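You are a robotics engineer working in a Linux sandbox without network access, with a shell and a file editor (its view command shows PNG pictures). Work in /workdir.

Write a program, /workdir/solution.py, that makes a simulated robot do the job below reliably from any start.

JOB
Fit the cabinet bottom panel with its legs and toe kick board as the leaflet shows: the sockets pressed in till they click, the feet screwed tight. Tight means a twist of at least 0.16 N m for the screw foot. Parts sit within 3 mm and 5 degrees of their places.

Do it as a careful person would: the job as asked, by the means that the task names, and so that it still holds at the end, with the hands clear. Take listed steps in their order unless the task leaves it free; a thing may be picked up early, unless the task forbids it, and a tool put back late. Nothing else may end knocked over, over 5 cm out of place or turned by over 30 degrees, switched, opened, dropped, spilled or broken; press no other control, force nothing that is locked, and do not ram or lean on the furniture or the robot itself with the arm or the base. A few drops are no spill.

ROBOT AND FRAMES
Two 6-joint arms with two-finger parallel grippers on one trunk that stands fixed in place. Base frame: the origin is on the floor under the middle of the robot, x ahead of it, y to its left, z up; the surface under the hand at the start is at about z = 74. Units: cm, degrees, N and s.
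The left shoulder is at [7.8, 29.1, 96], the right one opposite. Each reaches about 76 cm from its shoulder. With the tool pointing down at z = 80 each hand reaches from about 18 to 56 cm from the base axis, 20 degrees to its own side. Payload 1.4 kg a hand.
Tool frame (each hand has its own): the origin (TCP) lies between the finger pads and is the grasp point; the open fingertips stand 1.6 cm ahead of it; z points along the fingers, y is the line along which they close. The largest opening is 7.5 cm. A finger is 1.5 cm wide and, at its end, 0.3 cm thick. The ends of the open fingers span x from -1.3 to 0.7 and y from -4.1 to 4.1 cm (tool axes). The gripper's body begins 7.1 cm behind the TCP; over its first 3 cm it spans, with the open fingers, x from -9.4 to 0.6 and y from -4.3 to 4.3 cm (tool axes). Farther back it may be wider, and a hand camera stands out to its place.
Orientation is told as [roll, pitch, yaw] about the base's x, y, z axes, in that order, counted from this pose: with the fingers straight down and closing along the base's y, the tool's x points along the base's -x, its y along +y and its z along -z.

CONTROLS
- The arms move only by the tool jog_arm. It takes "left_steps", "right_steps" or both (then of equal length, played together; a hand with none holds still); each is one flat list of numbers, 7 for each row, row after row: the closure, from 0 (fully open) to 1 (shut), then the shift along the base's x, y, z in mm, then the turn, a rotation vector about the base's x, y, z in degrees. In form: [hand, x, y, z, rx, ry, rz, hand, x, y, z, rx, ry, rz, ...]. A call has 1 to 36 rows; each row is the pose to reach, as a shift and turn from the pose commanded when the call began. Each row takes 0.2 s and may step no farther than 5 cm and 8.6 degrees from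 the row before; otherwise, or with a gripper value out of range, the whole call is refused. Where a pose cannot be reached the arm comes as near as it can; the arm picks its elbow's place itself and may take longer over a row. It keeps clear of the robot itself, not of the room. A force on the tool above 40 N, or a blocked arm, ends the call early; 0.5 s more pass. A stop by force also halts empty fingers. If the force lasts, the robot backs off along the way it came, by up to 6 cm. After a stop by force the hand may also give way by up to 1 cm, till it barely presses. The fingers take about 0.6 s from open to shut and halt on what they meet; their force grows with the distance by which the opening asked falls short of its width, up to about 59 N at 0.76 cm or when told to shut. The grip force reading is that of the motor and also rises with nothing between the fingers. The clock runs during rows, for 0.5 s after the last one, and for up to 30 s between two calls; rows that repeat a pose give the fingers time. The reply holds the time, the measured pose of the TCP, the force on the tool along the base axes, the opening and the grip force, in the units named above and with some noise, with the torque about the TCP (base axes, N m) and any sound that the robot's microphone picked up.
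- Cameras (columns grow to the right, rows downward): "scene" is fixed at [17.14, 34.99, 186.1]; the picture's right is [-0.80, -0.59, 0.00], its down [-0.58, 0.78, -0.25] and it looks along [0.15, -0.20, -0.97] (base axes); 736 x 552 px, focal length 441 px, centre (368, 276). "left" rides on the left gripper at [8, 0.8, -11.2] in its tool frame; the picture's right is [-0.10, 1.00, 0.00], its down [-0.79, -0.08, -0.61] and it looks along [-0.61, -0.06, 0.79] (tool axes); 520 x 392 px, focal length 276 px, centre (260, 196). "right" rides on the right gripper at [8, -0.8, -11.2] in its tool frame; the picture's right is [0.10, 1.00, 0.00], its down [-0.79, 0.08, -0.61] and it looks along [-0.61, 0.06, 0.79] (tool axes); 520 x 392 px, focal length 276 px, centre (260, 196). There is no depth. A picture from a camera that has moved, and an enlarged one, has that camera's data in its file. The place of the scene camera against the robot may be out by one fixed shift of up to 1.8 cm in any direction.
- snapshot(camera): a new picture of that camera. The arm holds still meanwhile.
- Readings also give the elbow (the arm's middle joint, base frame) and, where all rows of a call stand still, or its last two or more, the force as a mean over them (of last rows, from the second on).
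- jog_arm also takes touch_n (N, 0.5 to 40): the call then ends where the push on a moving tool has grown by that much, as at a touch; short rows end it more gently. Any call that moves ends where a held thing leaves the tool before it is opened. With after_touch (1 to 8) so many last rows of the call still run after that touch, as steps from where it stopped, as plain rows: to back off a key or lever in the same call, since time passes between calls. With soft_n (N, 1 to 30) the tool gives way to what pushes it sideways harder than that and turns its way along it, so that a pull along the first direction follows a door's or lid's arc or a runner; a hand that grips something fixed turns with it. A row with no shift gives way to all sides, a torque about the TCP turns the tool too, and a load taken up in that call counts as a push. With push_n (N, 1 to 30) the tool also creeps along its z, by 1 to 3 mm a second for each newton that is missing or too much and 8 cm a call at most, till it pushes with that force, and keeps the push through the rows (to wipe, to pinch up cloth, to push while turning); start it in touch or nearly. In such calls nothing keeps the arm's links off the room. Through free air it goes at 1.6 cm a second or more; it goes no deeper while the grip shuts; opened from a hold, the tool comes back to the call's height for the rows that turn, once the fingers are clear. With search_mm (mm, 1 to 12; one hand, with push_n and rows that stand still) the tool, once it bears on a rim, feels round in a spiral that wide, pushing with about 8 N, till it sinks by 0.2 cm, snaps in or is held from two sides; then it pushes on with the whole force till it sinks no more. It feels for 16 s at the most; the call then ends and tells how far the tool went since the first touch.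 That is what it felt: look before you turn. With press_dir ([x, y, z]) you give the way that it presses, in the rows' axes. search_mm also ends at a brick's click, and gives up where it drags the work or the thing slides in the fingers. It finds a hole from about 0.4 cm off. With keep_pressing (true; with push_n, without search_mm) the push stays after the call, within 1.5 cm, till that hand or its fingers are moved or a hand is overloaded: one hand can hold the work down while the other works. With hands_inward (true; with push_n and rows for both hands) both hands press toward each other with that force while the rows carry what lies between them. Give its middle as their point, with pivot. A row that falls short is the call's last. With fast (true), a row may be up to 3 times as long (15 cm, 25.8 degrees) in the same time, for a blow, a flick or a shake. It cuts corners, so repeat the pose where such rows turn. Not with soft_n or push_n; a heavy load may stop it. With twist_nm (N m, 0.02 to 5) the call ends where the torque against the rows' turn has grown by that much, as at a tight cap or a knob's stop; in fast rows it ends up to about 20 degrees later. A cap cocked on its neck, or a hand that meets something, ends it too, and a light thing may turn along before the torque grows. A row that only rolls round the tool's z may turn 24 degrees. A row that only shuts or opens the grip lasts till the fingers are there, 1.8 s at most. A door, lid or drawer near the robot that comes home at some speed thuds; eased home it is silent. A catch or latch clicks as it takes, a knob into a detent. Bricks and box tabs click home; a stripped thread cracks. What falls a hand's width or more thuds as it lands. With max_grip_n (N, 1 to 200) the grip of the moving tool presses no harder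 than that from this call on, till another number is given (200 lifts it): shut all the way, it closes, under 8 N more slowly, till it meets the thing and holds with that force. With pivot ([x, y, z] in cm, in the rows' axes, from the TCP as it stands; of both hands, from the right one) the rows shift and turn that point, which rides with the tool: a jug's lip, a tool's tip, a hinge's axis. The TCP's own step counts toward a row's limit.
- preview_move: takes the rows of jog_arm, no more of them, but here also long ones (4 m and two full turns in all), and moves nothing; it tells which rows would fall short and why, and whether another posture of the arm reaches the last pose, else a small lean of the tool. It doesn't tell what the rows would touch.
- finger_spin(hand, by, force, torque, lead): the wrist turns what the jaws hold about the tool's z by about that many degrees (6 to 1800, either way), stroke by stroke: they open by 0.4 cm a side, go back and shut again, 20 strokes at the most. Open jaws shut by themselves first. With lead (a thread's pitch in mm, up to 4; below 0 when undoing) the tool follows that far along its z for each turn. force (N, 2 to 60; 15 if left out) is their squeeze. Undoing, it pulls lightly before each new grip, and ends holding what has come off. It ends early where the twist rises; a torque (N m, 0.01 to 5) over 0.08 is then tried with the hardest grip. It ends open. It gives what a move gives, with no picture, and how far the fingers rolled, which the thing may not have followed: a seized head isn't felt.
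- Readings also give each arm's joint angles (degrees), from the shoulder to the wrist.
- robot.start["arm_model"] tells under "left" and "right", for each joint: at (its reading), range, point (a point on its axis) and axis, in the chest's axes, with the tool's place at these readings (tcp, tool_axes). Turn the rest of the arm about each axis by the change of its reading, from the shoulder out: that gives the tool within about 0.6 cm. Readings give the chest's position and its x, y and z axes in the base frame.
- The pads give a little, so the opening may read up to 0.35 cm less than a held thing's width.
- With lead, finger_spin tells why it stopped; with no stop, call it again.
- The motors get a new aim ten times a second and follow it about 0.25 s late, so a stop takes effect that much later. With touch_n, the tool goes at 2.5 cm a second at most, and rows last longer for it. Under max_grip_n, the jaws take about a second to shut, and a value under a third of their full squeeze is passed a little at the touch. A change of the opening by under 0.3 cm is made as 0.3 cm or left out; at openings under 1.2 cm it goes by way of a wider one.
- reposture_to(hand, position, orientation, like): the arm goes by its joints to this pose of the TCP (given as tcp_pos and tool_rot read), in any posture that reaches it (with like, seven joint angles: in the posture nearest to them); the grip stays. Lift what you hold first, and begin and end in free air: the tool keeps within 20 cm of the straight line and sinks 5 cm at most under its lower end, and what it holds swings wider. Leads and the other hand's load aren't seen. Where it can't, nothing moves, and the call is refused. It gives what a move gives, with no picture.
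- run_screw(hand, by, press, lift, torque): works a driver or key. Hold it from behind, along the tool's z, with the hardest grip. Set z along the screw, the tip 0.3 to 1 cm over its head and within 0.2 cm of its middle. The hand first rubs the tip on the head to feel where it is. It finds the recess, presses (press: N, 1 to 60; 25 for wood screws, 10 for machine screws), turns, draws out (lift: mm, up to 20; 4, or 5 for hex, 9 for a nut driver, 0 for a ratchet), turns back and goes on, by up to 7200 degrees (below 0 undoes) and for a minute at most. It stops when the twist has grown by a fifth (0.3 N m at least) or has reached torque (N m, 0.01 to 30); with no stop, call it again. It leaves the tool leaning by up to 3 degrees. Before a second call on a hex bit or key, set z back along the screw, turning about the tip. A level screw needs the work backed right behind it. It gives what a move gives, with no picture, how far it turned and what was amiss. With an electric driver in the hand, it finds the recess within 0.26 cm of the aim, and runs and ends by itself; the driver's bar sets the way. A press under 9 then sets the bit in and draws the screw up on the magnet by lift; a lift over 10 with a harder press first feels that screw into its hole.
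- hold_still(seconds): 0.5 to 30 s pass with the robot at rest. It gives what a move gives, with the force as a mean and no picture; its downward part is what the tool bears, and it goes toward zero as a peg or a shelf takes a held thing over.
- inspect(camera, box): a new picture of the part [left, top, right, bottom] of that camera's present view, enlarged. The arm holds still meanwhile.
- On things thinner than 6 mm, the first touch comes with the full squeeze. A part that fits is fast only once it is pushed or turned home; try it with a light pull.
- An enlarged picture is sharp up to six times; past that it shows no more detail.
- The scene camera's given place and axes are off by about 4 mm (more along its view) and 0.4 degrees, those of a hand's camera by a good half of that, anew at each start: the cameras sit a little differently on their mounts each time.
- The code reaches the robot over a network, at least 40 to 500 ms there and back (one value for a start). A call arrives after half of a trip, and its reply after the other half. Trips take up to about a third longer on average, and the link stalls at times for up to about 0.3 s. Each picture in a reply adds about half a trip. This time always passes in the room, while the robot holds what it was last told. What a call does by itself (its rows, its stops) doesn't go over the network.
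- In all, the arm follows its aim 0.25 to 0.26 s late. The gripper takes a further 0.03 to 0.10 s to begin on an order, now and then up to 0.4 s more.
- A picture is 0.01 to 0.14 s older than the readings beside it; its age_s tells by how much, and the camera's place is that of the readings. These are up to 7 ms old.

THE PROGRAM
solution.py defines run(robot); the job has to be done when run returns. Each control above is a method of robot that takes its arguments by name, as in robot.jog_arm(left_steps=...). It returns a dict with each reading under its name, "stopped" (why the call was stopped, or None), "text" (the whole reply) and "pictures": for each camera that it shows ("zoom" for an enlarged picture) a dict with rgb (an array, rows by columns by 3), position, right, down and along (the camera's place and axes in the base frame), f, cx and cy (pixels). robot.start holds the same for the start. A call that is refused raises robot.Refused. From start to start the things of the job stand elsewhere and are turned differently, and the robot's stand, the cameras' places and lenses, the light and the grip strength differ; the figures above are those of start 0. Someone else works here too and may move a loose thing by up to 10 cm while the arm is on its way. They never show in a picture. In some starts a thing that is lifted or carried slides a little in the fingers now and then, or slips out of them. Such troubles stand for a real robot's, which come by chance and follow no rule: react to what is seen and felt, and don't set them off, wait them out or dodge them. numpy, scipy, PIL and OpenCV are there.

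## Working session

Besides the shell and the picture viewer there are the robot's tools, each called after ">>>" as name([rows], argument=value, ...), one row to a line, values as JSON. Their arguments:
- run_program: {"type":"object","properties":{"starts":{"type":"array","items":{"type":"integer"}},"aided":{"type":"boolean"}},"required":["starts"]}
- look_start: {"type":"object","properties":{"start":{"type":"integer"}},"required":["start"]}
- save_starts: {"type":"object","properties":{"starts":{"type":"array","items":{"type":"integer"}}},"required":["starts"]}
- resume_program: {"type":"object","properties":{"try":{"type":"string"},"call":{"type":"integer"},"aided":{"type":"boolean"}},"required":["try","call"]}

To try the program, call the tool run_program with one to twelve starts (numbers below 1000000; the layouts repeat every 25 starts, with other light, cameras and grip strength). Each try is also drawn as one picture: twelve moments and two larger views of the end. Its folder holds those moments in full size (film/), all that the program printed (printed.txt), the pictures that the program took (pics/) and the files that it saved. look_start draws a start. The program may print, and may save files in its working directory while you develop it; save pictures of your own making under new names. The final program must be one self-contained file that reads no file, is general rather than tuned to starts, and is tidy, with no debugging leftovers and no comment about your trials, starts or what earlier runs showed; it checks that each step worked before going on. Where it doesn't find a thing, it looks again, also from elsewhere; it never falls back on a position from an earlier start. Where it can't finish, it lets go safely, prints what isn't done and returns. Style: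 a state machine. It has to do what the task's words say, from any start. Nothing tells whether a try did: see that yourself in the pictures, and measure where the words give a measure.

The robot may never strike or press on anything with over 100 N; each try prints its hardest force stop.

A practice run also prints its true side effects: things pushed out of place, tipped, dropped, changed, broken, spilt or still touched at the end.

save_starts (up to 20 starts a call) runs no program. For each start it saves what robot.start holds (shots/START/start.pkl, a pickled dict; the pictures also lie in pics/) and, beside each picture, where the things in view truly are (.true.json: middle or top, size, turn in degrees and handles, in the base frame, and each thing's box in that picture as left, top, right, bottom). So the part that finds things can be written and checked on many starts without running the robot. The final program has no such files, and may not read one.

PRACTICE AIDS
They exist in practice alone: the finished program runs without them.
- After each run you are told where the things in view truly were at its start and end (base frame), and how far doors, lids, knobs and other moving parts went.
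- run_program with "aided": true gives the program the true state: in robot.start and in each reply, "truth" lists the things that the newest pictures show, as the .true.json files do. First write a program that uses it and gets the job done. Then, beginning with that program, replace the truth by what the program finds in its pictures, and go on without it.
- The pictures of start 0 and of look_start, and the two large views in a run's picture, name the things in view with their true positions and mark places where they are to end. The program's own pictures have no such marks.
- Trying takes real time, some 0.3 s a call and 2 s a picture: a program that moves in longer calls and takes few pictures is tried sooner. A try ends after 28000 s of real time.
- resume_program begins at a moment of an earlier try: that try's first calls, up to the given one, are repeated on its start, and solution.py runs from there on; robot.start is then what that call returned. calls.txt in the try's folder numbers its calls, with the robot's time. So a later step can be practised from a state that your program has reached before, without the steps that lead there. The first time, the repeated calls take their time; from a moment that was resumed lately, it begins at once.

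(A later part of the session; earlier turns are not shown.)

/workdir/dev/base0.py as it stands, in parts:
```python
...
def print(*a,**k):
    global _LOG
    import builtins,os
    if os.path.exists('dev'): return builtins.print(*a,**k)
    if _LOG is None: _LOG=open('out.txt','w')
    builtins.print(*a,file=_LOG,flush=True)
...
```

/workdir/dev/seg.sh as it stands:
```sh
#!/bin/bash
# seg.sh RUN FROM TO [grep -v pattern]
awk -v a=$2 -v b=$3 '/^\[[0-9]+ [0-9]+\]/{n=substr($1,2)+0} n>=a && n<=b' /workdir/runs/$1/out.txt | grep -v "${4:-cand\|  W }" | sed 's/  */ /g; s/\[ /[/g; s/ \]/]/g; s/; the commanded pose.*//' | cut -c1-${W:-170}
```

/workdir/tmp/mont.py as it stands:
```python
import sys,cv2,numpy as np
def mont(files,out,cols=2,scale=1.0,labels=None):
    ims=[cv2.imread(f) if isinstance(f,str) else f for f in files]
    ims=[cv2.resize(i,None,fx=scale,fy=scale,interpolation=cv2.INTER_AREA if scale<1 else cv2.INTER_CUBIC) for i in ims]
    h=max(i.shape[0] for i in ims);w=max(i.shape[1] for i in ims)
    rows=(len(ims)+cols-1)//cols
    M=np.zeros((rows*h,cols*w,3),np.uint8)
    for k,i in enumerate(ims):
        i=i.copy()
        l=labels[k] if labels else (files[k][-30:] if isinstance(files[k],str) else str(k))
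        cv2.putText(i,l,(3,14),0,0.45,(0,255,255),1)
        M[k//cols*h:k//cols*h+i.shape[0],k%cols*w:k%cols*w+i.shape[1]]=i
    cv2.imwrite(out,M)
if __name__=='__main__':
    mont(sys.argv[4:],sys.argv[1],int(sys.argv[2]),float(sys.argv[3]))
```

```bash
cd /workdir && python - <<'E'
import glob,re,collections
for f in sorted(glob.glob('runs/03[13]_*/out.txt')):
    st=None; bad=collections.Counter(); big=[]
    for l in open(f):
        m=re.search(r'== (\w+)',l)
        if m: st=m.group(1)
        m=re.search(r'^\[(\d+).* panel \[(.*?)\] (\S+) (\S+) (\S+)',l)
        if m:
            d=[float(x) for x in m.group(2).split()]; sup=float(m.group(3))
            if sup<0.35: bad[st]+=1
            elif (d[0]**2+d[1]**2)**.5>1.0: big.append((m.group(1),st,round(d[0],1),round(d[1],1),round(d[5],1),sup))
    print(f.split('/')[1],dict(bad),big[:6])
E
grep -n "^Fit\|namedtuple" src/30_vision.py; W=170 dev/seg.sh 033_start164 575 670 "cand\|  W \|dips\|== \(LINE\|ENTER\)"
```

```text
031_start103 {} []
031_start105 {'SURVEY': 4} []
031_start107 {} []
031_start108 {} []
031_start109 {'SURVEY': 2} []
031_start110 {} []
031_start111 {} []
031_start115 {} []
031_start116 {} []
031_start118 {} []
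033_start152 {} []
033_start154 {'SURVEY': 1} []
033_start156 {} []
033_start158 {} []
033_start162 {'SURVEY': 1} []
033_start163 {} []
033_start164 {'SURVEY': 79} []
033_start45 {'LINE_UP': 10, 'SURVEY': 1, 'SCREW': 1} [('167', 'SURVEY', 9.0, -3.0, 0.1, 0.76)]
033_start46 {'SURVEY': 1, 'LINE_UP': 2} [('93', 'SURVEY', -1.5, 1.5, -5.7, 0.67), ('109', 'LINE_UP', 1.5, -3.9, 5.3, 0.66), ('112', 'LINE_UP', -0.0, 2.4, 0.1, 0.77)]
033_start47 {'SURVEY': 1} []
033_start48 {} []
033_start49 {'LINE_UP': 20, 'SURVEY': 23} [('122', 'LINE_UP', 2.6, -1.9, 2.7, 0.94), ('221', 'LINE_UP', 7.3, -4.5, 1.7, 0.75), ('590', 'SURVEY', 4.7, -1.9, -4.7, 0.42), ('598', 'SURVEY', -5.5, 2.6, 4.5, 0.66)]
5:Fit = namedtuple('Fit', 'frame information support cover score')
[576 1232] reply jog_arm {'stopped': 'stopped in row 10 (left hand): the torque grew by the amount asked
[576 1232] turned 6.02 twist 0.04 [-0.05 0.18 0.06 0.39 -0.13 -1.24] F -0.0 4.64 stopped in row 10 (left hand): the torque grew by the amount
[577 1232] tighten 1 0.07 F 2.1 [-0.01 -0.1 -0.02 0.04 0.11 -0.76]
[578 1234] tighten 2 0.26 F 6.6 [-0.03 -0.1 -0.02 -0.04 -0.02 -1.27]
[579 1234] tighten 3 0.37 F 7.0 [-0.04 -0.02 -0.03 -0.05 -0.16 -1.68]
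[580 1236] tighten 4 0.3 F 6.3 [-0.04 -0.06 -0.05 -0.01 -0.01 -2.44]
[581 1236] tighten 5 0.33 F 5.8 [-0.03 -0.08 -0.05 0.05 0.14 -3.82]
[582 1237] tighten 6 0.33 F 6.9 [-0.05 -0.12 -0.02 0. -0.14 -4.46]
[583 1238] tighten 7 0.31 F 6.9 [-0.05 -0.08 -0.01 0.11 -0.09 -5.54]
[584 1239] tighten 8 0.28 F 6.6 [-0.04 0.03 -0.01 -0.12 -0. -6.71]
[585 1240] tighten 9 0.41 F 6.3 [-0.05 -0.03 -0.05 -0.11 -0. -7.29]
[588 1245] == CHOOSE ('foot', 3)
[588 1245] move foot [21.14 -1.57 75.64] lean 0 False right (4.7, (-0.15, 0.9), 2.55, 1.8) tilt 30 cost 2.4 True [34.43 7.99 82.8]
[588 1245] == APPROACH ('foot', 3)
[589 1249] resync left False [0.08 0.47 -0.36 -0.07 0.17 0.9]
[592 1254] seen [-0.13 0.39 0.17 0.14 0.07 -0.] 0.82 1.00 0.70 
[592 1254] == GRASP ('foot', 3)
[594 1258] grasp [0.07 0.07 0.02 -0.06 0.04 0.15] 4.64 [-0.04 0.15 -0.06 0.1 0.31 -0.09]
[595 1260] lifted [0.08 0.04 -0.1 0.09 0.48 -0.14] F -1.8
[596 1260] inhand [-0.2 0.07 0.13 -0.63 0.98 0.01] tight 0.82 0.70 0.80 loose 0.86 
[596 1260] == CARRY ('foot', 3)
[598 1268] arrived [0.06 -0.01 0.06 0.26 -0.38 -0.25] [67.5 43.91 69.28 63.77 119.37 -97.76]
[599 1268] inhand [-0.04 0.03 0.17 -0.67 0.31 -0.] tight 0.93 0.69 0.81 loose 0.82 
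[599 1268] panel [-0.06 0.22 0.08 -0.04 0.15 0.16] 0.96 0.24 0.78
[599 1268] mouth [0. 0. 0.] [0. 0. 0. 0. 0. 0.] 0.00 0.00 0.00
[599 1268] off [0.04 -0.18 2.73 -0.37 -0.22 -0.4] 
[601 1271] inhand [0.11 -0.04 0.01 -1.27 -2.1 -0.01] tight 0.91 0.69 0.74 loose 0.98 SLID
[601 1271] panel [0.05 0.03 0.04 -0.03 0.1 -0.04] 0.95 0.22 0.83
[601 1271] mouth [0. 0. 0.] [0. 0. 0. 0. 0. 0.] 0.00 0.00 0.00
[601 1271] off [0.12 -0.01 0.15 -1.12 -2.32 -0.16] 
[602 1274] work -> [0.74 -0.34 1.77 0.16 0.04 0.22] F 4.4 4.64
[603 1275] press 1.47 5 -> [0.35 -0.07 1.76 -0.26 -0.78 -0.3] F 3.8 4.64
[603 1275] ENTRY foot 0 1.76 OUT 
[604 1278] press 2.40 0 -> [0.66 -0.24 1.98 -0.9 -0.76 -0.33] F -1.9 4.64
[605 1278] inhand [-0.08 0.08 -0.03 0.39 0.05 0.] tight 0.95 0.69 0.80 loose 0.95 
[605 1278] panel [0.1 -0.09 0.04 -0.09 0. 0.01] 0.91 0.20 0.82
[605 1278] mouth [0. 0. 0.] [0. 0. 0. 0. 0. 0.] 0.00 0.00 0.00
[605 1278] off [0.5 -0.08 -0.25 -0.45 -0.61 -0.34] 
[607 1280] inhand [0.05 -0.04 -0.04 0.12 -0.06 0.] tight 0.98 0.69 0.80 loose 0.93 
[607 1280] panel [-0.15 0.09 0.05 0.02 0.09 0.09] 0.96 0.21 0.82
[607 1280] mouth [0. 0. 0.] [0. 0. 0. 0. 0. 0.] 0.00 0.00 0.00
[607 1280] off [0.48 -0.1 -0.07 -0.27 -0.92 -0.44] 
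[608 1283] work -> [0.75 -0.19 1.68 0.19 -0.15 0.23] F 3.6 4.64
[609 1284] press 1.38 5 -> [0.38 -0.03 1.67 0.2 -0.79 0.01] F 4.9 4.64
[609 1284] ENTRY foot 1 1.67 OUT 
[610 1287] press 2.40 0 -> [0.57 -0.08 2.15 -0.41 -0.78 -0.13] F -0.5 4.64
[611 1287] inhand [0.14 -0.09 -0.05 0.06 0.04 0.] tight 0.95 0.69 0.76 loose 1.00 
[611 1287] panel [0.25 -0.13 0.01 -0.1 0.01 -0.2] 0.94 0.19 0.83
[611 1287] mouth [0. 0. 0.] [0. 0. 0. 0. 0. 0.] 0.00 0.00 0.00
[611 1287] off [0.51 -0.07 -0.08 -0.23 -0.66 0.07] 
[613 1288] inhand [-0.11 0.08 0.01 -0.21 0.02 -0.] tight 0.98 0.69 0.85 loose 1.00 
[613 1288] panel [-0.23 0.19 0.09 0.03 0.14 0.22] 0.95 0.22 0.80
[613 1288] mouth [0. 0. 0.] [0. 0. 0. 0. 0. 0.] 0.00 0.00 0.00
[613 1288] off [0.45 -0.11 -0.1 -0.29 -0.84 -0.41] 
[614 1292] work -> [0.79 -0.14 1.59 -0.68 0.38 -0.01] F 4.3 4.64
[615 1293] press 1.29 5 -> [0.35 0. 1.58 -0.34 -1.09 -0.27] F 3.4 4.64
[615 1293] ENTRY foot 2 1.58 OUT 
[616 1296] press 2.40 0 -> [0.54 -0.09 2.04 -0.59 -0.76 -0.25] F -1.1 4.64
[617 1296] inhand [-0.02 -0.05 0.01 -0.35 0.11 -0.] tight 0.95 0.69 0.63 loose 0.52 
[617 1296] panel [0.07 -0.09 0.05 -0.12 0.06 -0.04] 0.94 0.21 0.85
[617 1296] mouth [0. 0. 0.] [0. 0. 0. 0. 0. 0.] 0.00 0.00 0.00
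[617 1296] off [0.47 -0.07 -0.14 -0.79 -0.58 -0.21] 
[619 1298] inhand [0.03 0.01 0.03 0.18 -0.09 0.] tight 0.98 0.69 0.67 loose 0.93 
[619 1298] panel [-0.05 0.06 0.09 0.01 0.17 0.04] 0.93 0.21 0.84
[619 1298] mouth [0. 0. 0.] [0. 0. 0. 0. 0. 0.] 0.00 0.00 0.00
[619 1298] off [0.43 -0.07 -0.14 -0.47 -0.84 -0.51] 
[620 1301] work -> [0.76 -0.18 1.65 -0.83 0.38 0.1] F 4.6 4.64
[621 1302] press 1.35 5 -> [0.35 -0.04 1.61 -0.41 -1.12 -0.02] F 3.8 4.64
[621 1302] ENTRY foot 3 1.61 OUT 
[622 1305] press 2.40 0 -> [0.56 -0.12 2.17 -0.68 -0.89 -0.2] F -1.0 4.64
[623 1305] inhand [-0.03 0.01 -0.06 -0.06 0.03 -0.] tight 0.98 0.69 0.64 loose 0.98 
[623 1305] panel [0.1 -0.08 0.05 -0.09 0.07 -0.09] 0.94 0.21 0.83
[623 1305] mouth [0. 0. 0.] [0. 0. 0. 0. 0. 0.] 0.00 0.00 0.00
[623 1305] off [0.46 -0.05 -0.06 -0.64 -0.75 -0.12] 
[625 1307] inhand [0.1 -0.06 0.11 -0.86 -1.96 0.01] tight 0.86 0.69 0.78 loose 1.00 SLID
[625 1307] panel [-0.13 0.1 0.09 -0.03 0.16 0.11] 0.96 0.21 0.82
[625 1307] mouth [0. 0. 0.] [0. 0. 0. 0. 0. 0.] 0.00 0.00 0.00
[625 1307] off [0.5 -0.14 -0.06 -1.37 -2.86 -0.32] 
[627 1308] inhand [-0.03 0.05 0.05 -0. 0.37 -0.] tight 0.98 0.69 0.89 loose 0.98 
[627 1308] panel [-0.01 -0.05 0.06 -0.08 0.07 0.] 0.94 0.21 0.82
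[627 1308] mouth [0. 0. 0.] [0. 0. 0. 0. 0. 0.] 0.00 0.00 0.00
[627 1308] off [0.68 -0.2 0.13 -0.58 -0.77 -0.56] 
[629 1313] work -> [0.78 -0.46 1.78 1.01 -0.86 0.11] F 3.5 4.64
[630 1314] press 1.48 5 -> [0.49 -0.12 1.71 -0.21 -1.01 -0.34] F 3.8 4.64
[630 1314] ENTRY foot 4 1.71 OUT 
[631 1317] press 2.40 0 -> [0.84 -0.24 2.05 -0.75 -1.03 -0.21] F -1.4 4.64
[632 1317] inhand [-0.04 -0.02 -0.09 -0.02 -0.18 0.] tight 0.95 0.69 0.84 loose 0.95 
[632 1317] panel [0.16 -0.1 0.03 -0.09 0.05 -0.21] 0.95 0.19 0.82
[632 1317] mouth [0. 0. 0.] [0. 0. 0. 0. 0. 0.] 0.00 0.00 0.00
[632 1317] off [0.68 -0.18 -0.21 -0.77 -1.18 -0.] 
[634 1318] inhand [0.03 0.01 0.11 0.14 0.38 -0.] tight 0.95 0.69 0.82 loose 0.89 
[634 1318] panel [-0.17 0.1 0.06 -0.01 0.1 0.17] 0.96 0.21 0.84
[634 1318] mouth [0. 0. 0.] [0. 0. 0. 0. 0. 0.] 0.00 0.00 0.00
[634 1318] off [0.62 -0.21 -0. -0.4 -0.84 -0.54] 
[636 1320] inhand [-0.02 -0.02 -0.03 -0.09 0.28 -0.] tight 0.98 0.69 0.81 loose 0.91 
[636 1320] panel [0. 0.04 0.06 -0.05 0.04 -0.01] 0.93 0.21 0.83
[636 1320] mouth [0. 0. 0.] [0. 0. 0. 0. 0. 0.] 0.00 0.00 0.00
[636 1320] off [0.57 -0.21 0.01 -0.56 -0.88 -0.44] 
[638 1324] work -> [0.69 -0.51 1.75 0.74 -0.88 0.02] F 3.3 4.64
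[639 1326] press 1.45 5 -> [0.45 -0.18 1.71 -0.32 -0.87 -0.29] F 4.1 4.64
[639 1326] ENTRY foot 5 1.71 OUT 
[640 1328] press 2.40 0 -> [0.68 -0.24 2.1 -0.94 -0.86 -0.22] F -2.0 4.64
[641 1328] inhand [-0.05 0.02 -0.01 -0.19 0.26 -0.01] tight 0.95 0.69 0.83 loose 0.98 
[641 1328] panel [0.08 -0.07 0.02 -0.12 0.07 -0.01] 0.94 0.19 0.82
[641 1328] mouth [0. 0. 0.] [0. 0. 0. 0. 0. 0.] 0.00 0.00 0.00
[641 1328] off [0.55 -0.15 -0.09 -1.07 -0.63 -0.21] 
[643 1330] inhand [0.06 -0.02 -0.06 0.67 -0.05 0.01] tight 0.95 0.69 0.81 loose 0.91 
[643 1330] panel [-0.04 0.09 0.06 -0.09 0.06 0.05] 0.94 0.21 0.83
[643 1330] mouth [0. 0. 0.] [0. 0. 0. 0. 0. 0.] 0.00 0.00 0.00
[643 1330] off [0.51 -0.17 -0.23 0.01 -0.78 -0.53] 
[645 1332] inhand [-0.02 -0.01 0.07 -0.29 0.13 -0.] tight 1.00 0.69 0.67 loose 1.00 
[645 1332] panel [-0.05 -0.02 0.06 -0.08 0.07 0.02] 0.96 0.21 0.84
[645 1332] mouth [0. 0. 0.] [0. 0. 0. 0. 0. 0.] 0.00 0.00 0.00
[645 1332] off [0.52 -0.17 0.1 -0.46 -0.6 -0.56] 
[647 1337] work -> [0.63 0.01 1.7 -1.83 0.16 0.04] F 4.8 4.64
[648 1338] press 1.40 5 -> [0.34 -0.04 1.73 -0.55 -1.38 0.03] F 3.9 4.64
[648 1338] ENTRY foot 6 1.73 OUT 
[649 1341] press 2.40 0 -> [0.62 -0.26 2.17 -0.78 -1.04 -0.35] F -0.7 4.64
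[650 1341] inhand [-0.04 0.05 -0.03 -0.3 0.25 -0.01] tight 0.95 0.67 0.87 loose 0.98 
[650 1341] panel [0.17 -0.11 0.06 -0.06 0.04 -0.19] 0.94 0.19 0.82
[650 1341] mouth [0. 0. 0.] [0. 0. 0. 0. 0. 0.] 0.00 0.00 0.00
[650 1341] off [0.45 -0.12 -0.05 -1.1 -0.77 -0.16] 
[652 1342] inhand [0.04 -0. -0.05 0.8 -0.06 0.01] tight 0.96 0.70 0.64 loose 0.94 
[652 1342] panel [-0.12 0.09 0.07 -0.03 0.18 0.15] 0.93 0.22 0.84
[652 1342] mouth [0. 0. 0.] [0. 0. 0. 0. 0. 0.] 0.00 0.00 0.00
[652 1342] off [0.38 -0.15 -0.21 0.25 -1.13 -0.38] 
[653 1346] work -> [0.67 0.01 1.64 -1.42 0.38 -0.07] F 5.1 4.64
[654 1348] press 1.34 5 -> [0.32 0.02 1.64 -0.29 -1.01 0.15] F 4.1 4.64
[654 1348] ENTRY foot 7 1.64 OUT 
[655 1350] press 2.40 0 -> [0.43 -0.05 2.12 -0.65 -0.75 -0.19] F -1.0 4.64
[655 1350] SETBACK the foot does not go home
[655 1350] == RECOVER ('foot', 3)
[656 1351] replanned False [23.73 3.73 74.]
[656 1351] == CARRY ('foot', 3)
[658 1362] resync right True [0.21 2.58 1.33 -2.32 3.6 -0.01]
[659 1363] SETBACK the right arm is held back
[659 1363] == RECOVER ('foot', 3)
[660 1365] replanned False [23.73 3.73 74.]
[660 1365] == CARRY ('foot', 3)
[661 1369] resync right True [0.27 2.75 1.25 -2.19 3.47 -0.11]
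[662 1370] SETBACK the right arm is held back
[662 1370] == RECOVER ('foot', 3)
[663 1372] replanned False [23.73 3.73 74.]
[663 1372] == CARRY ('foot', 3)
[664 1376] resync right True [0.53 2.75 0.98 -1.89 3.77 -0.29]
[665 1378] SETBACK the right arm is held back
[665 1378] == RECOVER ('foot', 3)
[668 1381] == SURVEY ('foot', 3)
[670 1384] panel [-0.39 0.06 0.16 0.15 -0.19 0.02] 0.91 0.49 0.66
```

```bash
cd /workdir && ls runs/033_start164/k06[0-7]*.jpg | sed 's/.*\///' | tr '\n' ' '; ls runs/033_start164/pics | wc -l; python tmp/mont.py tmp/m.jpg 2 0.7 runs/033_start164/k0601_mouth.jpg runs/033_start164/k0652_mouth.jpg runs/033_start164/k0670_panel.jpg runs/033_start164/k0592_pick.jpg
```

```text
k0601_hand.jpg k0601_mouth.jpg k0601_panel.jpg k0605_hand.jpg k0605_mouth.jpg k0605_panel.jpg k0607_hand.jpg k0607_mouth.jpg k0607_panel.jpg k0611_hand.jpg k0611_mouth.jpg k0611_panel.jpg k0613_hand.jpg k0613_mouth.jpg k0613_panel.jpg k0617_hand.jpg k0617_mouth.jpg k0617_panel.jpg k0619_hand.jpg k0619_mouth.jpg k0619_panel.jpg k0623_hand.jpg k0623_mouth.jpg k0623_panel.jpg k0625_hand.jpg k0625_mouth.jpg k0625_panel.jpg k0627_hand.jpg k0627_mouth.jpg k0627_panel.jpg k0632_hand.jpg k0632_mouth.jpg k0632_panel.jpg k0634_hand.jpg k0634_mouth.jpg k0634_panel.jpg k0636_hand.jpg k0636_mouth.jpg k0636_panel.jpg k0641_hand.jpg k0641_mouth.jpg k0641_panel.jpg k0643_hand.jpg k0643_mouth.jpg k0643_panel.jpg k0645_hand.jpg k0645_mouth.jpg k0645_panel.jpg k0650_hand.jpg k0650_mouth.jpg k0650_panel.jpg k0652_hand.jpg k0652_mouth.jpg k0652_panel.jpg k0670_panel.jpg k0672_panel.jpg k0674_panel.jpg k0677_panel.jpg 956
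```

View /workdir/tmp/m.jpg

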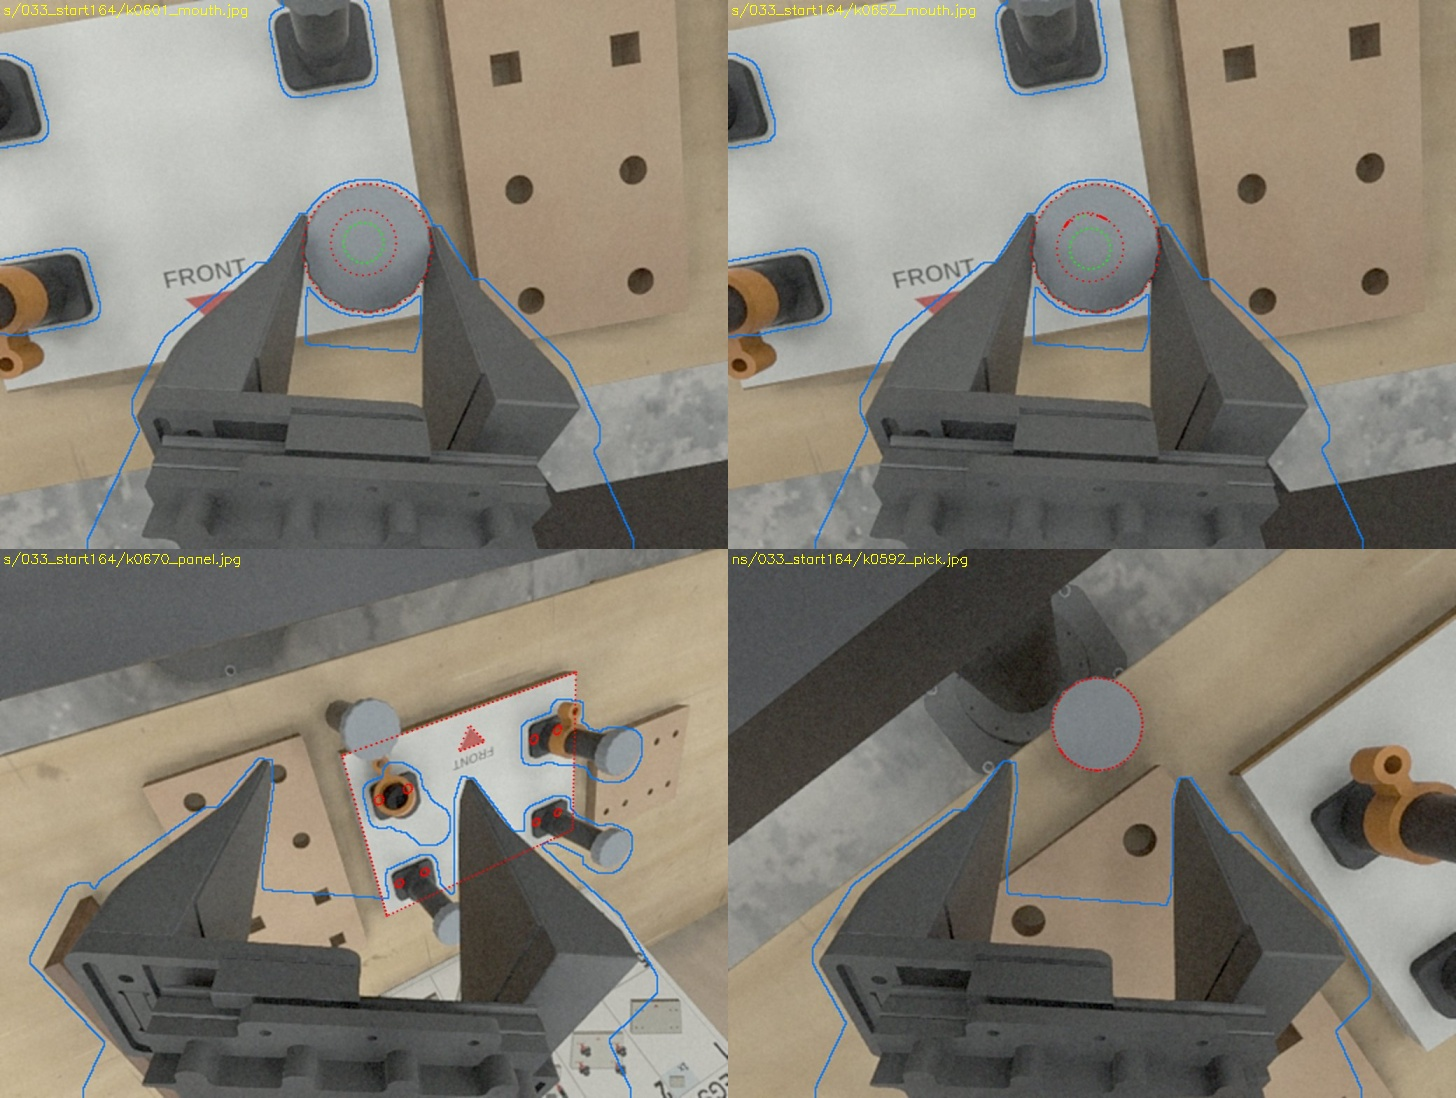

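View /workdir/runs/033_start164/film.png

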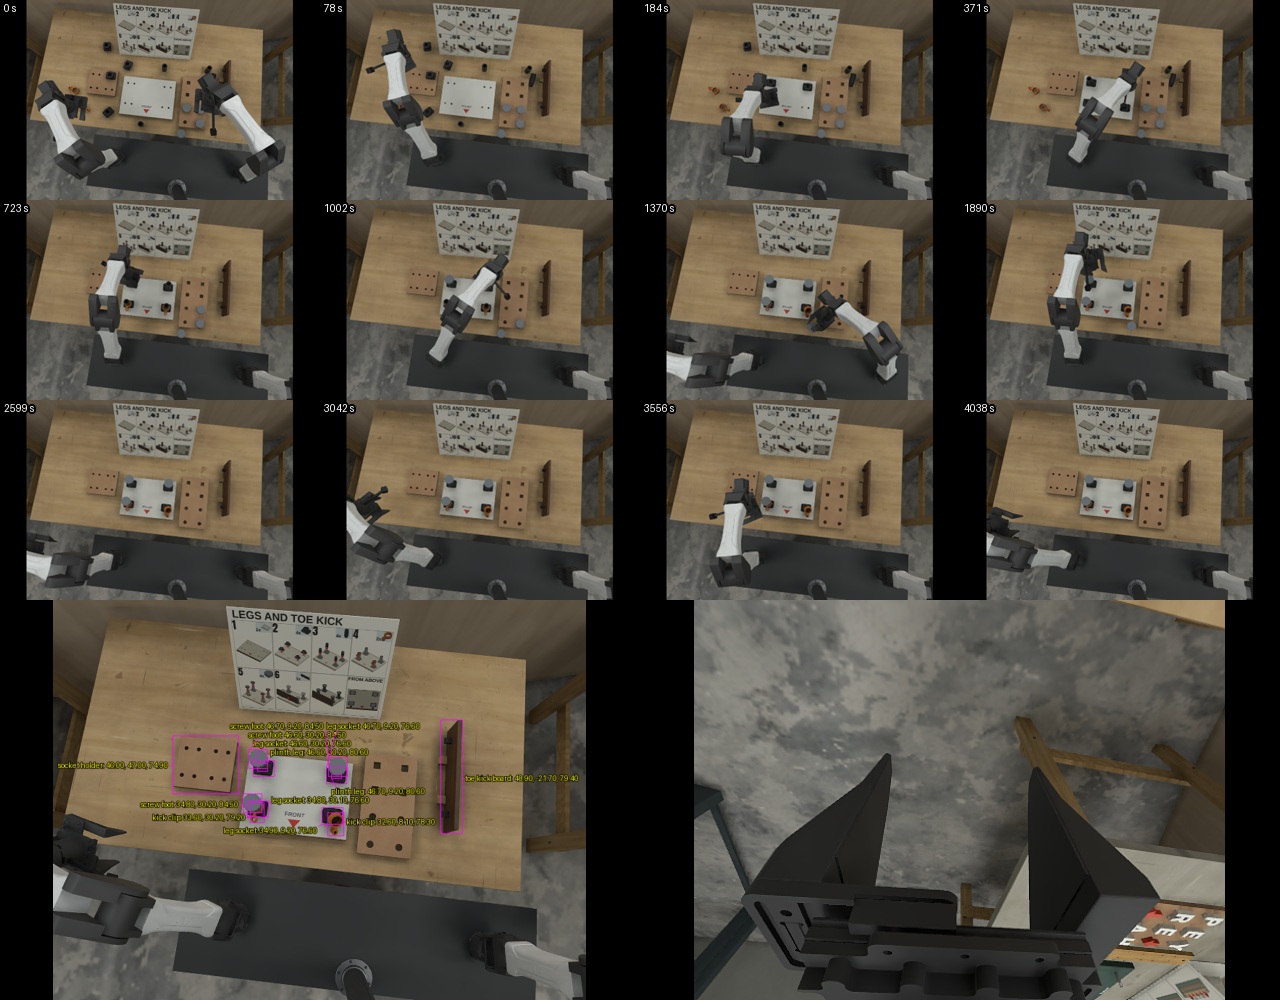

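```bash
cd /workdir && W=150 dev/seg.sh 033_start46 82 114 "cand\|  W \|dips\|== \(LINE\|ENTER\|GRASP\|CARRY\)"; python tmp/mont.py tmp/m.jpg 2 0.6 runs/033_start46/k0093_panel.jpg runs/033_start46/k0109_panel.jpg; W=170 dev/seg.sh 033_start47 205 262 "cand\|  W \|dips\|inhand\|panel\|== \(LINE\|ENTER\|GRASP\|CARRY\|APPR\)"
```

```text
[83 155] == VERIFY ('socket', 1)
[84 155] panel [-0.08 -0.01 -0.05 0.04 0. -0.36] 1.00 0.16 0.50
[84 155] verify 0.92 1.00 [46.8 3.68 76.65] 
[84 155] == CHOOSE ('socket', 2)
[84 155] move socket [46.09 57.22 75.69] lean 0 False left (3.9, (-0.15, 0.9), 2.6, 2.0) tilt 15 cost 0.2 True [35.01 24.69 74.8]
[84 155] == APPROACH ('socket', 2)
[86 159] seen [-0.06 -0.17 0.12 0.05 -0.06 0.26] 0.98 1.00 0.86 
[88 162] grasp [0.03 -0.07 0.11 0. 0.1 -0.06] 0.0 [0.1 0.03 0.13 0.16 -0.07 0.07]
[88 162] SETBACK the fingers missed the socket
[88 162] == RECOVER ('socket', 2)
[91 166] == SURVEY ('socket', 2)
[93 168] panel [-1.5 1.46 0.06 0.02 0.02 -5.72] 0.67 0.03 -0.08
[95 170] panel [0. 0. 0. 0. 0. 0.] 0.00 0.00 0.00
[95 170] missing {}
[95 170] == CHOOSE ('socket', 2)
[95 170] move socket [57.18 39.68 75.54] lean 0 False left (3.9, (-0.15, 0.9), 2.6, 2.0) tilt 15 cost 0.3 True [34.58 26.58 74.8]
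[95 170] == APPROACH ('socket', 2)
[97 177] seen [-0.04 -0.32 0.12 0.17 -0.05 -0.] 0.98 1.00 0.88 
[99 180] grasp [0.12 0.12 0.22 -0.01 -0.08 -0.01] 3.79 [0.11 0.18 0.02 0.05 -0.28 0.09]
[100 181] lifted [-0.06 0.05 -0.18 -0.12 0.3 0.09] F -0.7
[101 181] inhand [-0. -0.06 0.03 0. 0.04 0.29] tight 0.99 0.74 0.95 loose 0.99 
[102 185] arrived [-0.07 -0.04 -0.05 -0.17 0.09 0.09] [4.92 7.36 133.26 22.28 92.02 13.02]
[103 185] inhand [0.03 0.01 0.04 -0.25 -0.4 -0.] tight 0.98 0.59 0.90 loose 0.98 
[103 185] panel [3.08 -1.28 -0.84 0.3 0.18 5.67] 0.33 0.35 0.44
[103 185] off [-0.04 -0.04 2.69 -0.42 -0.3 0.08] 
[105 188] inhand [-0.05 -0.02 -0. 0.08 0.63 -0.13] tight 0.92 0.74 0.77 loose 0.92 
[105 188] panel [1.6 -4.32 0.02 -0.02 -0.03 5.24] 0.26 0.20 0.38
[105 188] off [-0.03 -0.01 0.02 -0.29 0.64 -0.01] 
[106 195] work -> [0.1 -0.26 0.94 -0.36 -0.13 -0.07] F 2.0 3.79
[107 197] press 0.64 11 -> [0.1 -0.25 0.84 -0.02 -0.17 -0.27] F 12.8 3.79
[107 197] ENTRY socket 0 0.84 OUT 
[108 199] press 2.20 0 -> [-0.08 -0.2 2.08 -0.15 0.45 -0.19] F 0.0 3.79
[109 199] inhand [-0.01 -0.03 -0.03 -0.04 -0.03 -0.27] tight 0.97 0.74 0.80 loose 0.97 
[109 199] panel [1.53 -3.9 0. -0.01 -0.37 5.34] 0.66 0.22 0.66
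[109 199] off [-0.62 4.06 0.58 -0.2 0.78 -5.8] 
[111 203] arrived [-0.04 -0.04 0.03 -0.16 -0.09 -0.23] [13.68 9.49 130.51 23.48 95.79 26.76]
[112 203] inhand [0.06 0.05 0.06 0.16 -1.05 0.38] tight 0.90 0.59 0.86 loose 0.88 
[112 203] panel [-0. 2.43 -0.01 0.15 -0.25 0.05] 0.77 0.40 0.75
[112 203] off [0.05 -2.43 2.77 -0.14 -1.25 0.1] 
[114 206] inhand [-0.05 -0.01 -0.03 -0.05 1.02 0.05] tight 0.94 0.73 0.79 loose 0.94 
[114 206] panel [0.06 0.11 0. 0.34 -0.17 0.34] 0.91 0.27 0.77
[114 206] off [0.07 -0.07 -0.03 -0.2 0.97 -0.07] 
[205 401] missing {}
[205 401] == CHOOSE ('leg', 3)
[205 401] move leg [49.25 -23.56 75.33] lean 90 False right (3.0, (-0.15, 0.9), 4.2, 0) tilt 0 cost 9.8 False [50.35 -29.84 75.5]
[207 414] seen [0.17 -0.27 -0.52 -11.82 -0.93 -4.16] 0.66 0.78 0.83 
[207 414] == CHOOSE ('leg', 3)
[207 414] move leg [49.14 -23.76 75.59] lean 78 False right (3.0, (-0.5, 0.1), 6.0, 0) tilt 4 cost 7.3 False [40.07 -29.88 75.14]
[209 421] seen [-0.02 0.09 0.01 -0.65 0.03 0.15] 0.66 0.79 0.82 
[210 424] grasp [0.2 0.18 1.67 0.9 -0.58 0.19] 4.79 [0.2 0.18 1.67 0.9 -0.58 0.19]
[210 424] SETBACK the fingers missed the leg
[210 424] == RECOVER ('leg', 3)
[213 428] == SURVEY ('leg', 3)
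[217 434] missing {}
[217 434] == CHOOSE ('leg', 3)
[217 434] move leg [49.32 -23.68 75.28] lean 90 False right (3.0, (-0.15, 0.9), 4.2, 0) tilt 0 cost 9.8 False [50.44 -29.95 75.51]
[219 444] seen [0.15 0.21 -0.5 -10.75 -1.08 -4.93] 0.63 1.00 0.86 
[221 448] grasp [0.11 -0.04 0.01 0.25 -0.1 0.04] 2.83 [0.09 -0.02 0.01 0.25 0. 0.13]
[222 449] lifted [-0.01 -0.03 -0.22 0.03 0.3 0.19] F -0.8
[225 456] arrived [0.06 0.05 -0.02 0.12 -0.1 0.25] [0.54 42.08 86.2 50.06 88.53 84.28]
[225 456] == SET_DOWN ('leg', 3)
[228 460] press -0.10 2 -> [-0.01 0.17 1.76 0.83 -0.29 0.09] F 9.8 2.83
[229 462] replanned False [40.82 -28.11 75.17]
[230 468] arrived [-0. 0.04 0.04 -0.19 -0.16 -0.21] [1.56 32.54 104.54 50.92 83.29 30.44]
[230 468] == SET_DOWN ('leg', 3)
[233 471] press -0.10 2 -> [0.07 0.02 1.65 -0.07 0.04 -0.1] F 11.2 2.83
[234 473] replanned False [46.21 -22.57 74.78]
[235 508] arrived [0.01 0.05 0.03 -0.09 -0.12 0.08] [16.96 38.77 94.62 47.74 98.84 -73.77]
[235 508] == SET_DOWN ('leg', 3)
[238 511] press -0.10 2 -> [0.09 0.04 0.69 0.17 -0.15 -0.06] F 5.0 2.83
[239 513] replanned False [46.21 -22.57 74.78]
[240 544] arrived [-0.22 -0.07 -0.28 -0.05 0.38 -0.04] [16.84 38.99 95.08 47.53 98.7 -73.71]
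[240 544] == SET_DOWN ('leg', 3)
[243 548] press -0.10 2 -> [-0.11 0.07 0.74 -0.07 0.1 0.05] F 5.6 2.83
[244 549] replanned False [46.21 -22.57 74.78]
[245 581] arrived [-0.15 -0.01 -0.24 -0.17 0.34 0.02] [17.01 39.35 94.56 47.81 99.09 -73.13]
[245 581] == SET_DOWN ('leg', 3)
[248 584] press -0.10 2 -> [-0.05 0.07 0.68 -0. 0.07 -0.06] F 5.0 2.83
[249 586] replanned False [46.21 -22.57 74.78]
[250 617] arrived [-0.22 -0.03 -0.25 -0.11 0.5 -0.12] [16.99 39.21 94.71 47.93 98.95 -73.23]
[250 617] == SET_DOWN ('leg', 3)
[253 621] press -0.10 2 -> [-0.06 0.08 0.73 0.04 0.12 0.01] F 5.2 2.83
[254 622] press 0.73 0 -> [-0.06 -0.03 0.77 -0.06 0.15 -0.09] F -0.0 2.83
[257 626] put 0.84 [46.26 -26.3 75.49] 
[257 626] == CHOOSE ('leg', 3)
[257 626] move leg [46.26 -26.3 75.49] lean 79 False right (3.0, (-0.15, 0.9), 6.2, 0) tilt 27 cost 12.0 False [47.86 15.69 76.97]
[259 633] seen [-0.06 1.35 0.29 2.83 0.03 -0.04] 0.73 0.86 0.87 
[259 633] == CHOOSE ('leg', 3)
[259 633] move leg [46.2 -24.98 75.6] lean 82 False right (3.0, (-0.15, 0.9), 4.2, 0) tilt 15 cost 11.8 False [47.94 11.94 77.06]
[262 643] seen [-0.29 -1.36 0.53 5.79 0.12 0.27] 0.80 1.00 0.79 
[262 643] == CHOOSE ('leg', 3)
[262 643] move leg [45.93 -26.38 75.75] lean 88 False right (3.0, (-0.15, 0.9), 6.2, 0) tilt 16 cost 15.4 False [47.98 11.94 77.24]
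```

View /workdir/tmp/m.jpg

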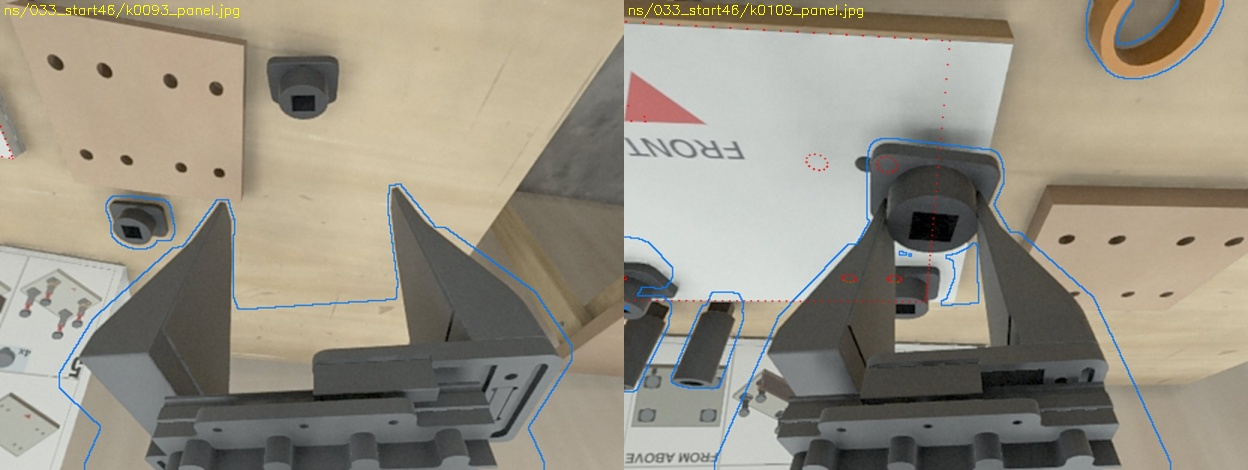

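```bash
cd /workdir && cp -r src tmp/src_033 && grep -oh "'heard': '[^']*'" runs/0[23]*/out.txt | sort | uniq -c; python - <<'E'
import glob,re,collections,numpy as np
C=collections.defaultdict(list)
for f in sorted(glob.glob('runs/03[13]_*/out.txt')):
    if 'start49' in f or 'start45' in f or 'start164' in f: continue
    for l in open(f):
        m=re.search(r'== (\w+)',l)
        if m: st=m.group(1)
        m=re.search(r'^\[(\d+).* panel \[(.*?)\] (\S+) (\S+) (\S+)',l)
        if m: C[st].append((float(m.group(3)),float(m.group(4))))
for k,v in C.items():
    v=np.array(v); print(k,len(v),'support',np.percentile(v[:,0],[0,1,5,50]),'cover',np.percentile(v[:,1],[0,1,5,50]))
E
cat src/30_vision.py | sed -n 95,184p; cat src/00_head.py; cat dev/ed.py
```

```text
    155 'heard': 'snap'
      3 'heard': 'thud'
      1 'heard': 'thud, thud'
LINE_UP 633 support [0.26 0.75 0.86 1.  ] cover [0.03 0.05 0.1  0.18]
VERIFY 261 support [0.79 0.84 0.91 1.  ] cover [0.05  0.076 0.11  0.2  ]
SURVEY 35 support [0.   0.   0.   0.97] cover [0.   0.   0.   0.09]
PRESS_HOME 54 support [0.75   0.7553 0.836  0.95  ] cover [0.11   0.1153 0.12   0.175 ]
SCREW 72 support [0.83   0.8442 0.93   1.    ] cover [0.06   0.0884 0.1    0.14  ]
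COMB 74 support [0.62   0.6857 0.8365 0.97  ] cover [0.19   0.2192 0.23   0.29  ]
TRUE_BOARD 37 support [0.5    0.5288 0.604  1.    ] cover [0.16   0.1672 0.196  0.24  ]
VERIFY_BOARD 37 support [0.55   0.5716 0.778  1.    ] cover [0.21  0.228 0.26  0.28 ]
def template(view, shape, frame):
    """The pixels that a shape covers, those in a band round it, and the corner of both."""
    band = max(2, round(0.25 * view.pixels_per_cm(apply(frame, shape.middle))))
    pixels = np.clip(view.project(apply(frame, shape.corners)), -400, 1100)
    origin = np.floor(pixels.min(0)).astype(int) - band - 1
    size = np.ceil(pixels.max(0)).astype(int) + band + 1 - origin
    inside = view.paint(np.zeros(size[::-1], np.uint8), shape, frame, origin)
    around = cv2.dilate(inside, cv2.getStructuringElement(cv2.MORPH_ELLIPSE, (2 * band + 1,) * 2)) - inside
    return inside.astype(np.float32), around.astype(np.float32), origin


def match(view, shape, frame, reach, hidden):
    """Slides a shape's outline over the picture, up to reach (cm) each way: best score and shift in pixels."""
    inside, around, origin = template(view, shape, frame)
    reach = int(reach * view.pixels_per_cm(apply(frame, shape.middle)))
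    size = tuple(int(n) + 2 * reach for n in inside.shape[::-1])
    cut = np.float32([[1, 0, reach - origin[0]], [0, 1, reach - origin[1]]])
    free = cv2.warpAffine((1 - hidden).astype(np.float32), cut, size, flags=cv2.INTER_NEAREST)
    colour = cv2.warpAffine(view.colour(shape.colour), cut, size, flags=cv2.INTER_NEAREST) * free
    inner, outer = (cv2.matchTemplate(colour, kernel, cv2.TM_CCORR)
                    / (0.9 * cv2.matchTemplate(free, kernel, cv2.TM_CCORR) + 0.1 * kernel.sum() + 1e-6)
                    for kernel in (inside, around))
    _, best, _, at = cv2.minMaxLoc(inner - 0.8 * outer)
    return best, np.array(at) - reach


def slid(view, shape, frame, shift):
    """The pose, moved at its height so that its picture moves by shift."""
    middle = apply(frame, shape.middle)
    return shifted(frame, view.lift(view.project(middle) + shift, middle[2]) - middle)


def find_edges(view, shape, frame, reach, hidden):
    """Pairs the shape's visible edge points with the steps in the picture near them."""
    points, outward, outline = shape.seen_from(apply(inv(frame), view.eye))
    pixels = view.project(apply(frame, points))
    normals = unit(view.project(apply(frame, points + 0.01 * outward)) - pixels)
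    usable = view.shows(apply(frame, points), 3) & (sample(hidden, pixels) == 0)
    cover = usable[outline].mean() if outline.any() else 0.0
    points, outline, pixels, normals = points[usable], outline[usable], pixels[usable], normals[usable]
    steps = np.arange(-reach - 2, reach + 2.1, 0.5)
    line = pixels[:, None] + steps[:, None] * normals[:, None]
    along = 0.7 * normals[:, None, ::-1] * [1, -1]
    profile = np.stack([sample(view.rgb[..., c], line + along) + sample(view.rgb[..., c], line - along)
                        for c in range(3)], -1) / 2
    slope = norm(profile[:, 5:-3] - profile[:, 3:-5]) / view.white.mean()
    own = sample(view.colour(shape.colour), line)
    before, after = own[:, :-8], own[:, 8:]
    fitting = np.where(outline[:, None], np.clip(before - after, 0, 1) + 0.24 * before, before * after)
    peak = (slope >= np.roll(slope, 1, 1)) & (slope >= np.roll(slope, -1, 1))
    peak[:, [0, -1]] = False
    merit = np.sqrt(slope) * fitting * peak * np.exp(-0.5 * (steps[4:-4] / reach) ** 2) * (sample(hidden, line[:, 4:-4]) == 0)
    row, best = np.arange(len(points)), np.clip(merit.argmax(1), 1, merit.shape[1] - 2)
    left, mid, right = (slope[row, best + k] for k in (-1, 0, 1))
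    offset = steps[4:-4][best] + 0.5 * np.clip(0.5 * (left - right) / (left - 2 * mid + right - 1e-9), -1, 1)
    weight = ramp(mid, 0.015, 0.15) * ramp(fitting[row, best], 0.05, 0.4) * (merit[row, best] > 0)
    return points, pixels + offset[:, None] * normals, normals, weight, outline, cover


def fit(view, shape, frame, spread, hidden=None, reach=0.5, axes=np.eye(3), expected=None):
    """Moves a pose till the shape's edges lie on those of the picture.

    spread: how far the pose may lie from the expected one, along and about the given axes.
    """
    hidden = view.hidden if hidden is None else hidden
    centred = pose(shape.middle)
    expected = (frame if expected is None else expected) @ centred
    both = np.kron(np.eye(2), axes)
    prior = both @ np.diag(1 / np.square(spread)) @ both.T
    scale = view.pixels_per_cm(apply(frame, shape.middle))
    reaches = np.round(np.geomspace(max(reach * scale, 3), 2, 5 if reach * scale > 5 else 3))
    for pixels in reaches:
        points, found, normals, strength, outline, cover = find_edges(view, shape, frame, pixels, hidden)
        if strength.sum() < 6:
            return Fit(frame, np.zeros((6, 6)), 0.0, cover, 0.0)
        tolerance = 0.22 * pixels
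        for _ in range(4):
            world, middle = apply(frame, points), frame @ centred
            at = view.project(world)
            miss = ((found - at) * normals).sum(1)
            local = np.c_[normals * view.focal, -(normals * (at - view.centre)).sum(1)]
            pull = local @ view.frame[:3, :3].T / ((world - view.eye) @ view.frame[:3, 2])[:, None]
            slopes = np.c_[pull, np.radians(np.cross(world - middle[:3, 3], pull))]
            weight = strength / (1 + (miss / tolerance) ** 2) / tolerance ** 2 * min(1, 60 / strength.sum())
            information = slopes.T @ (slopes * weight[:, None])
            step = np.linalg.solve(information + prior, slopes.T @ (weight * miss) - prior @ step_between(expected, middle))
            frame = nudged(middle, step) @ inv(centred)
    good = (abs(miss) < max(0.8, 0.06 * scale)) & (strength > 0.3)
    support = good[outline].mean() if outline.any() else 0.0
    return Fit(frame, information, support, cover, match(view, shape, frame, 0, hidden)[0])
"""Fits the cabinet bottom panel with its sockets, legs, clips, feet and toe kick board.

Units: cm, degrees, N.  Poses are 4 x 4 matrices in the base frame.
"""
import itertools
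from collections import namedtuple
from enum import Enum

import cv2
import numpy as np
from scipy.ndimage import map_coordinates
from scipy.optimize import least_squares
from scipy.spatial import ConvexHull
from scipy.spatial.transform import Rotation

TABLE_Z = 74.0
PANEL_Z = TABLE_Z + 1.8
UP = np.array([0.0, 0.0, 1.0])
def sub(f,a,b,n=1):
    f='/workdir/src/'+f if not f.startswith(('dev','/')) else f
    s=open(f).read(); assert s.count(a)>=1,(f,a); assert n==0 or s.count(a)==n,(f,a,s.count(a)); open(f,'w').write(s.replace(a,b))
def cut(f,a,b,new):
    "replaces from a up to (not including) b"
    f='/workdir/src/'+f if not f.startswith(('dev','/')) else f
    s=open(f).read(); assert s.count(a)==1,(f,a,s.count(a)); i=s.index(a); j=s.index(b,i+len(a)) if b else len(s); open(f,'w').write(s[:i]+new+s[j:])
```

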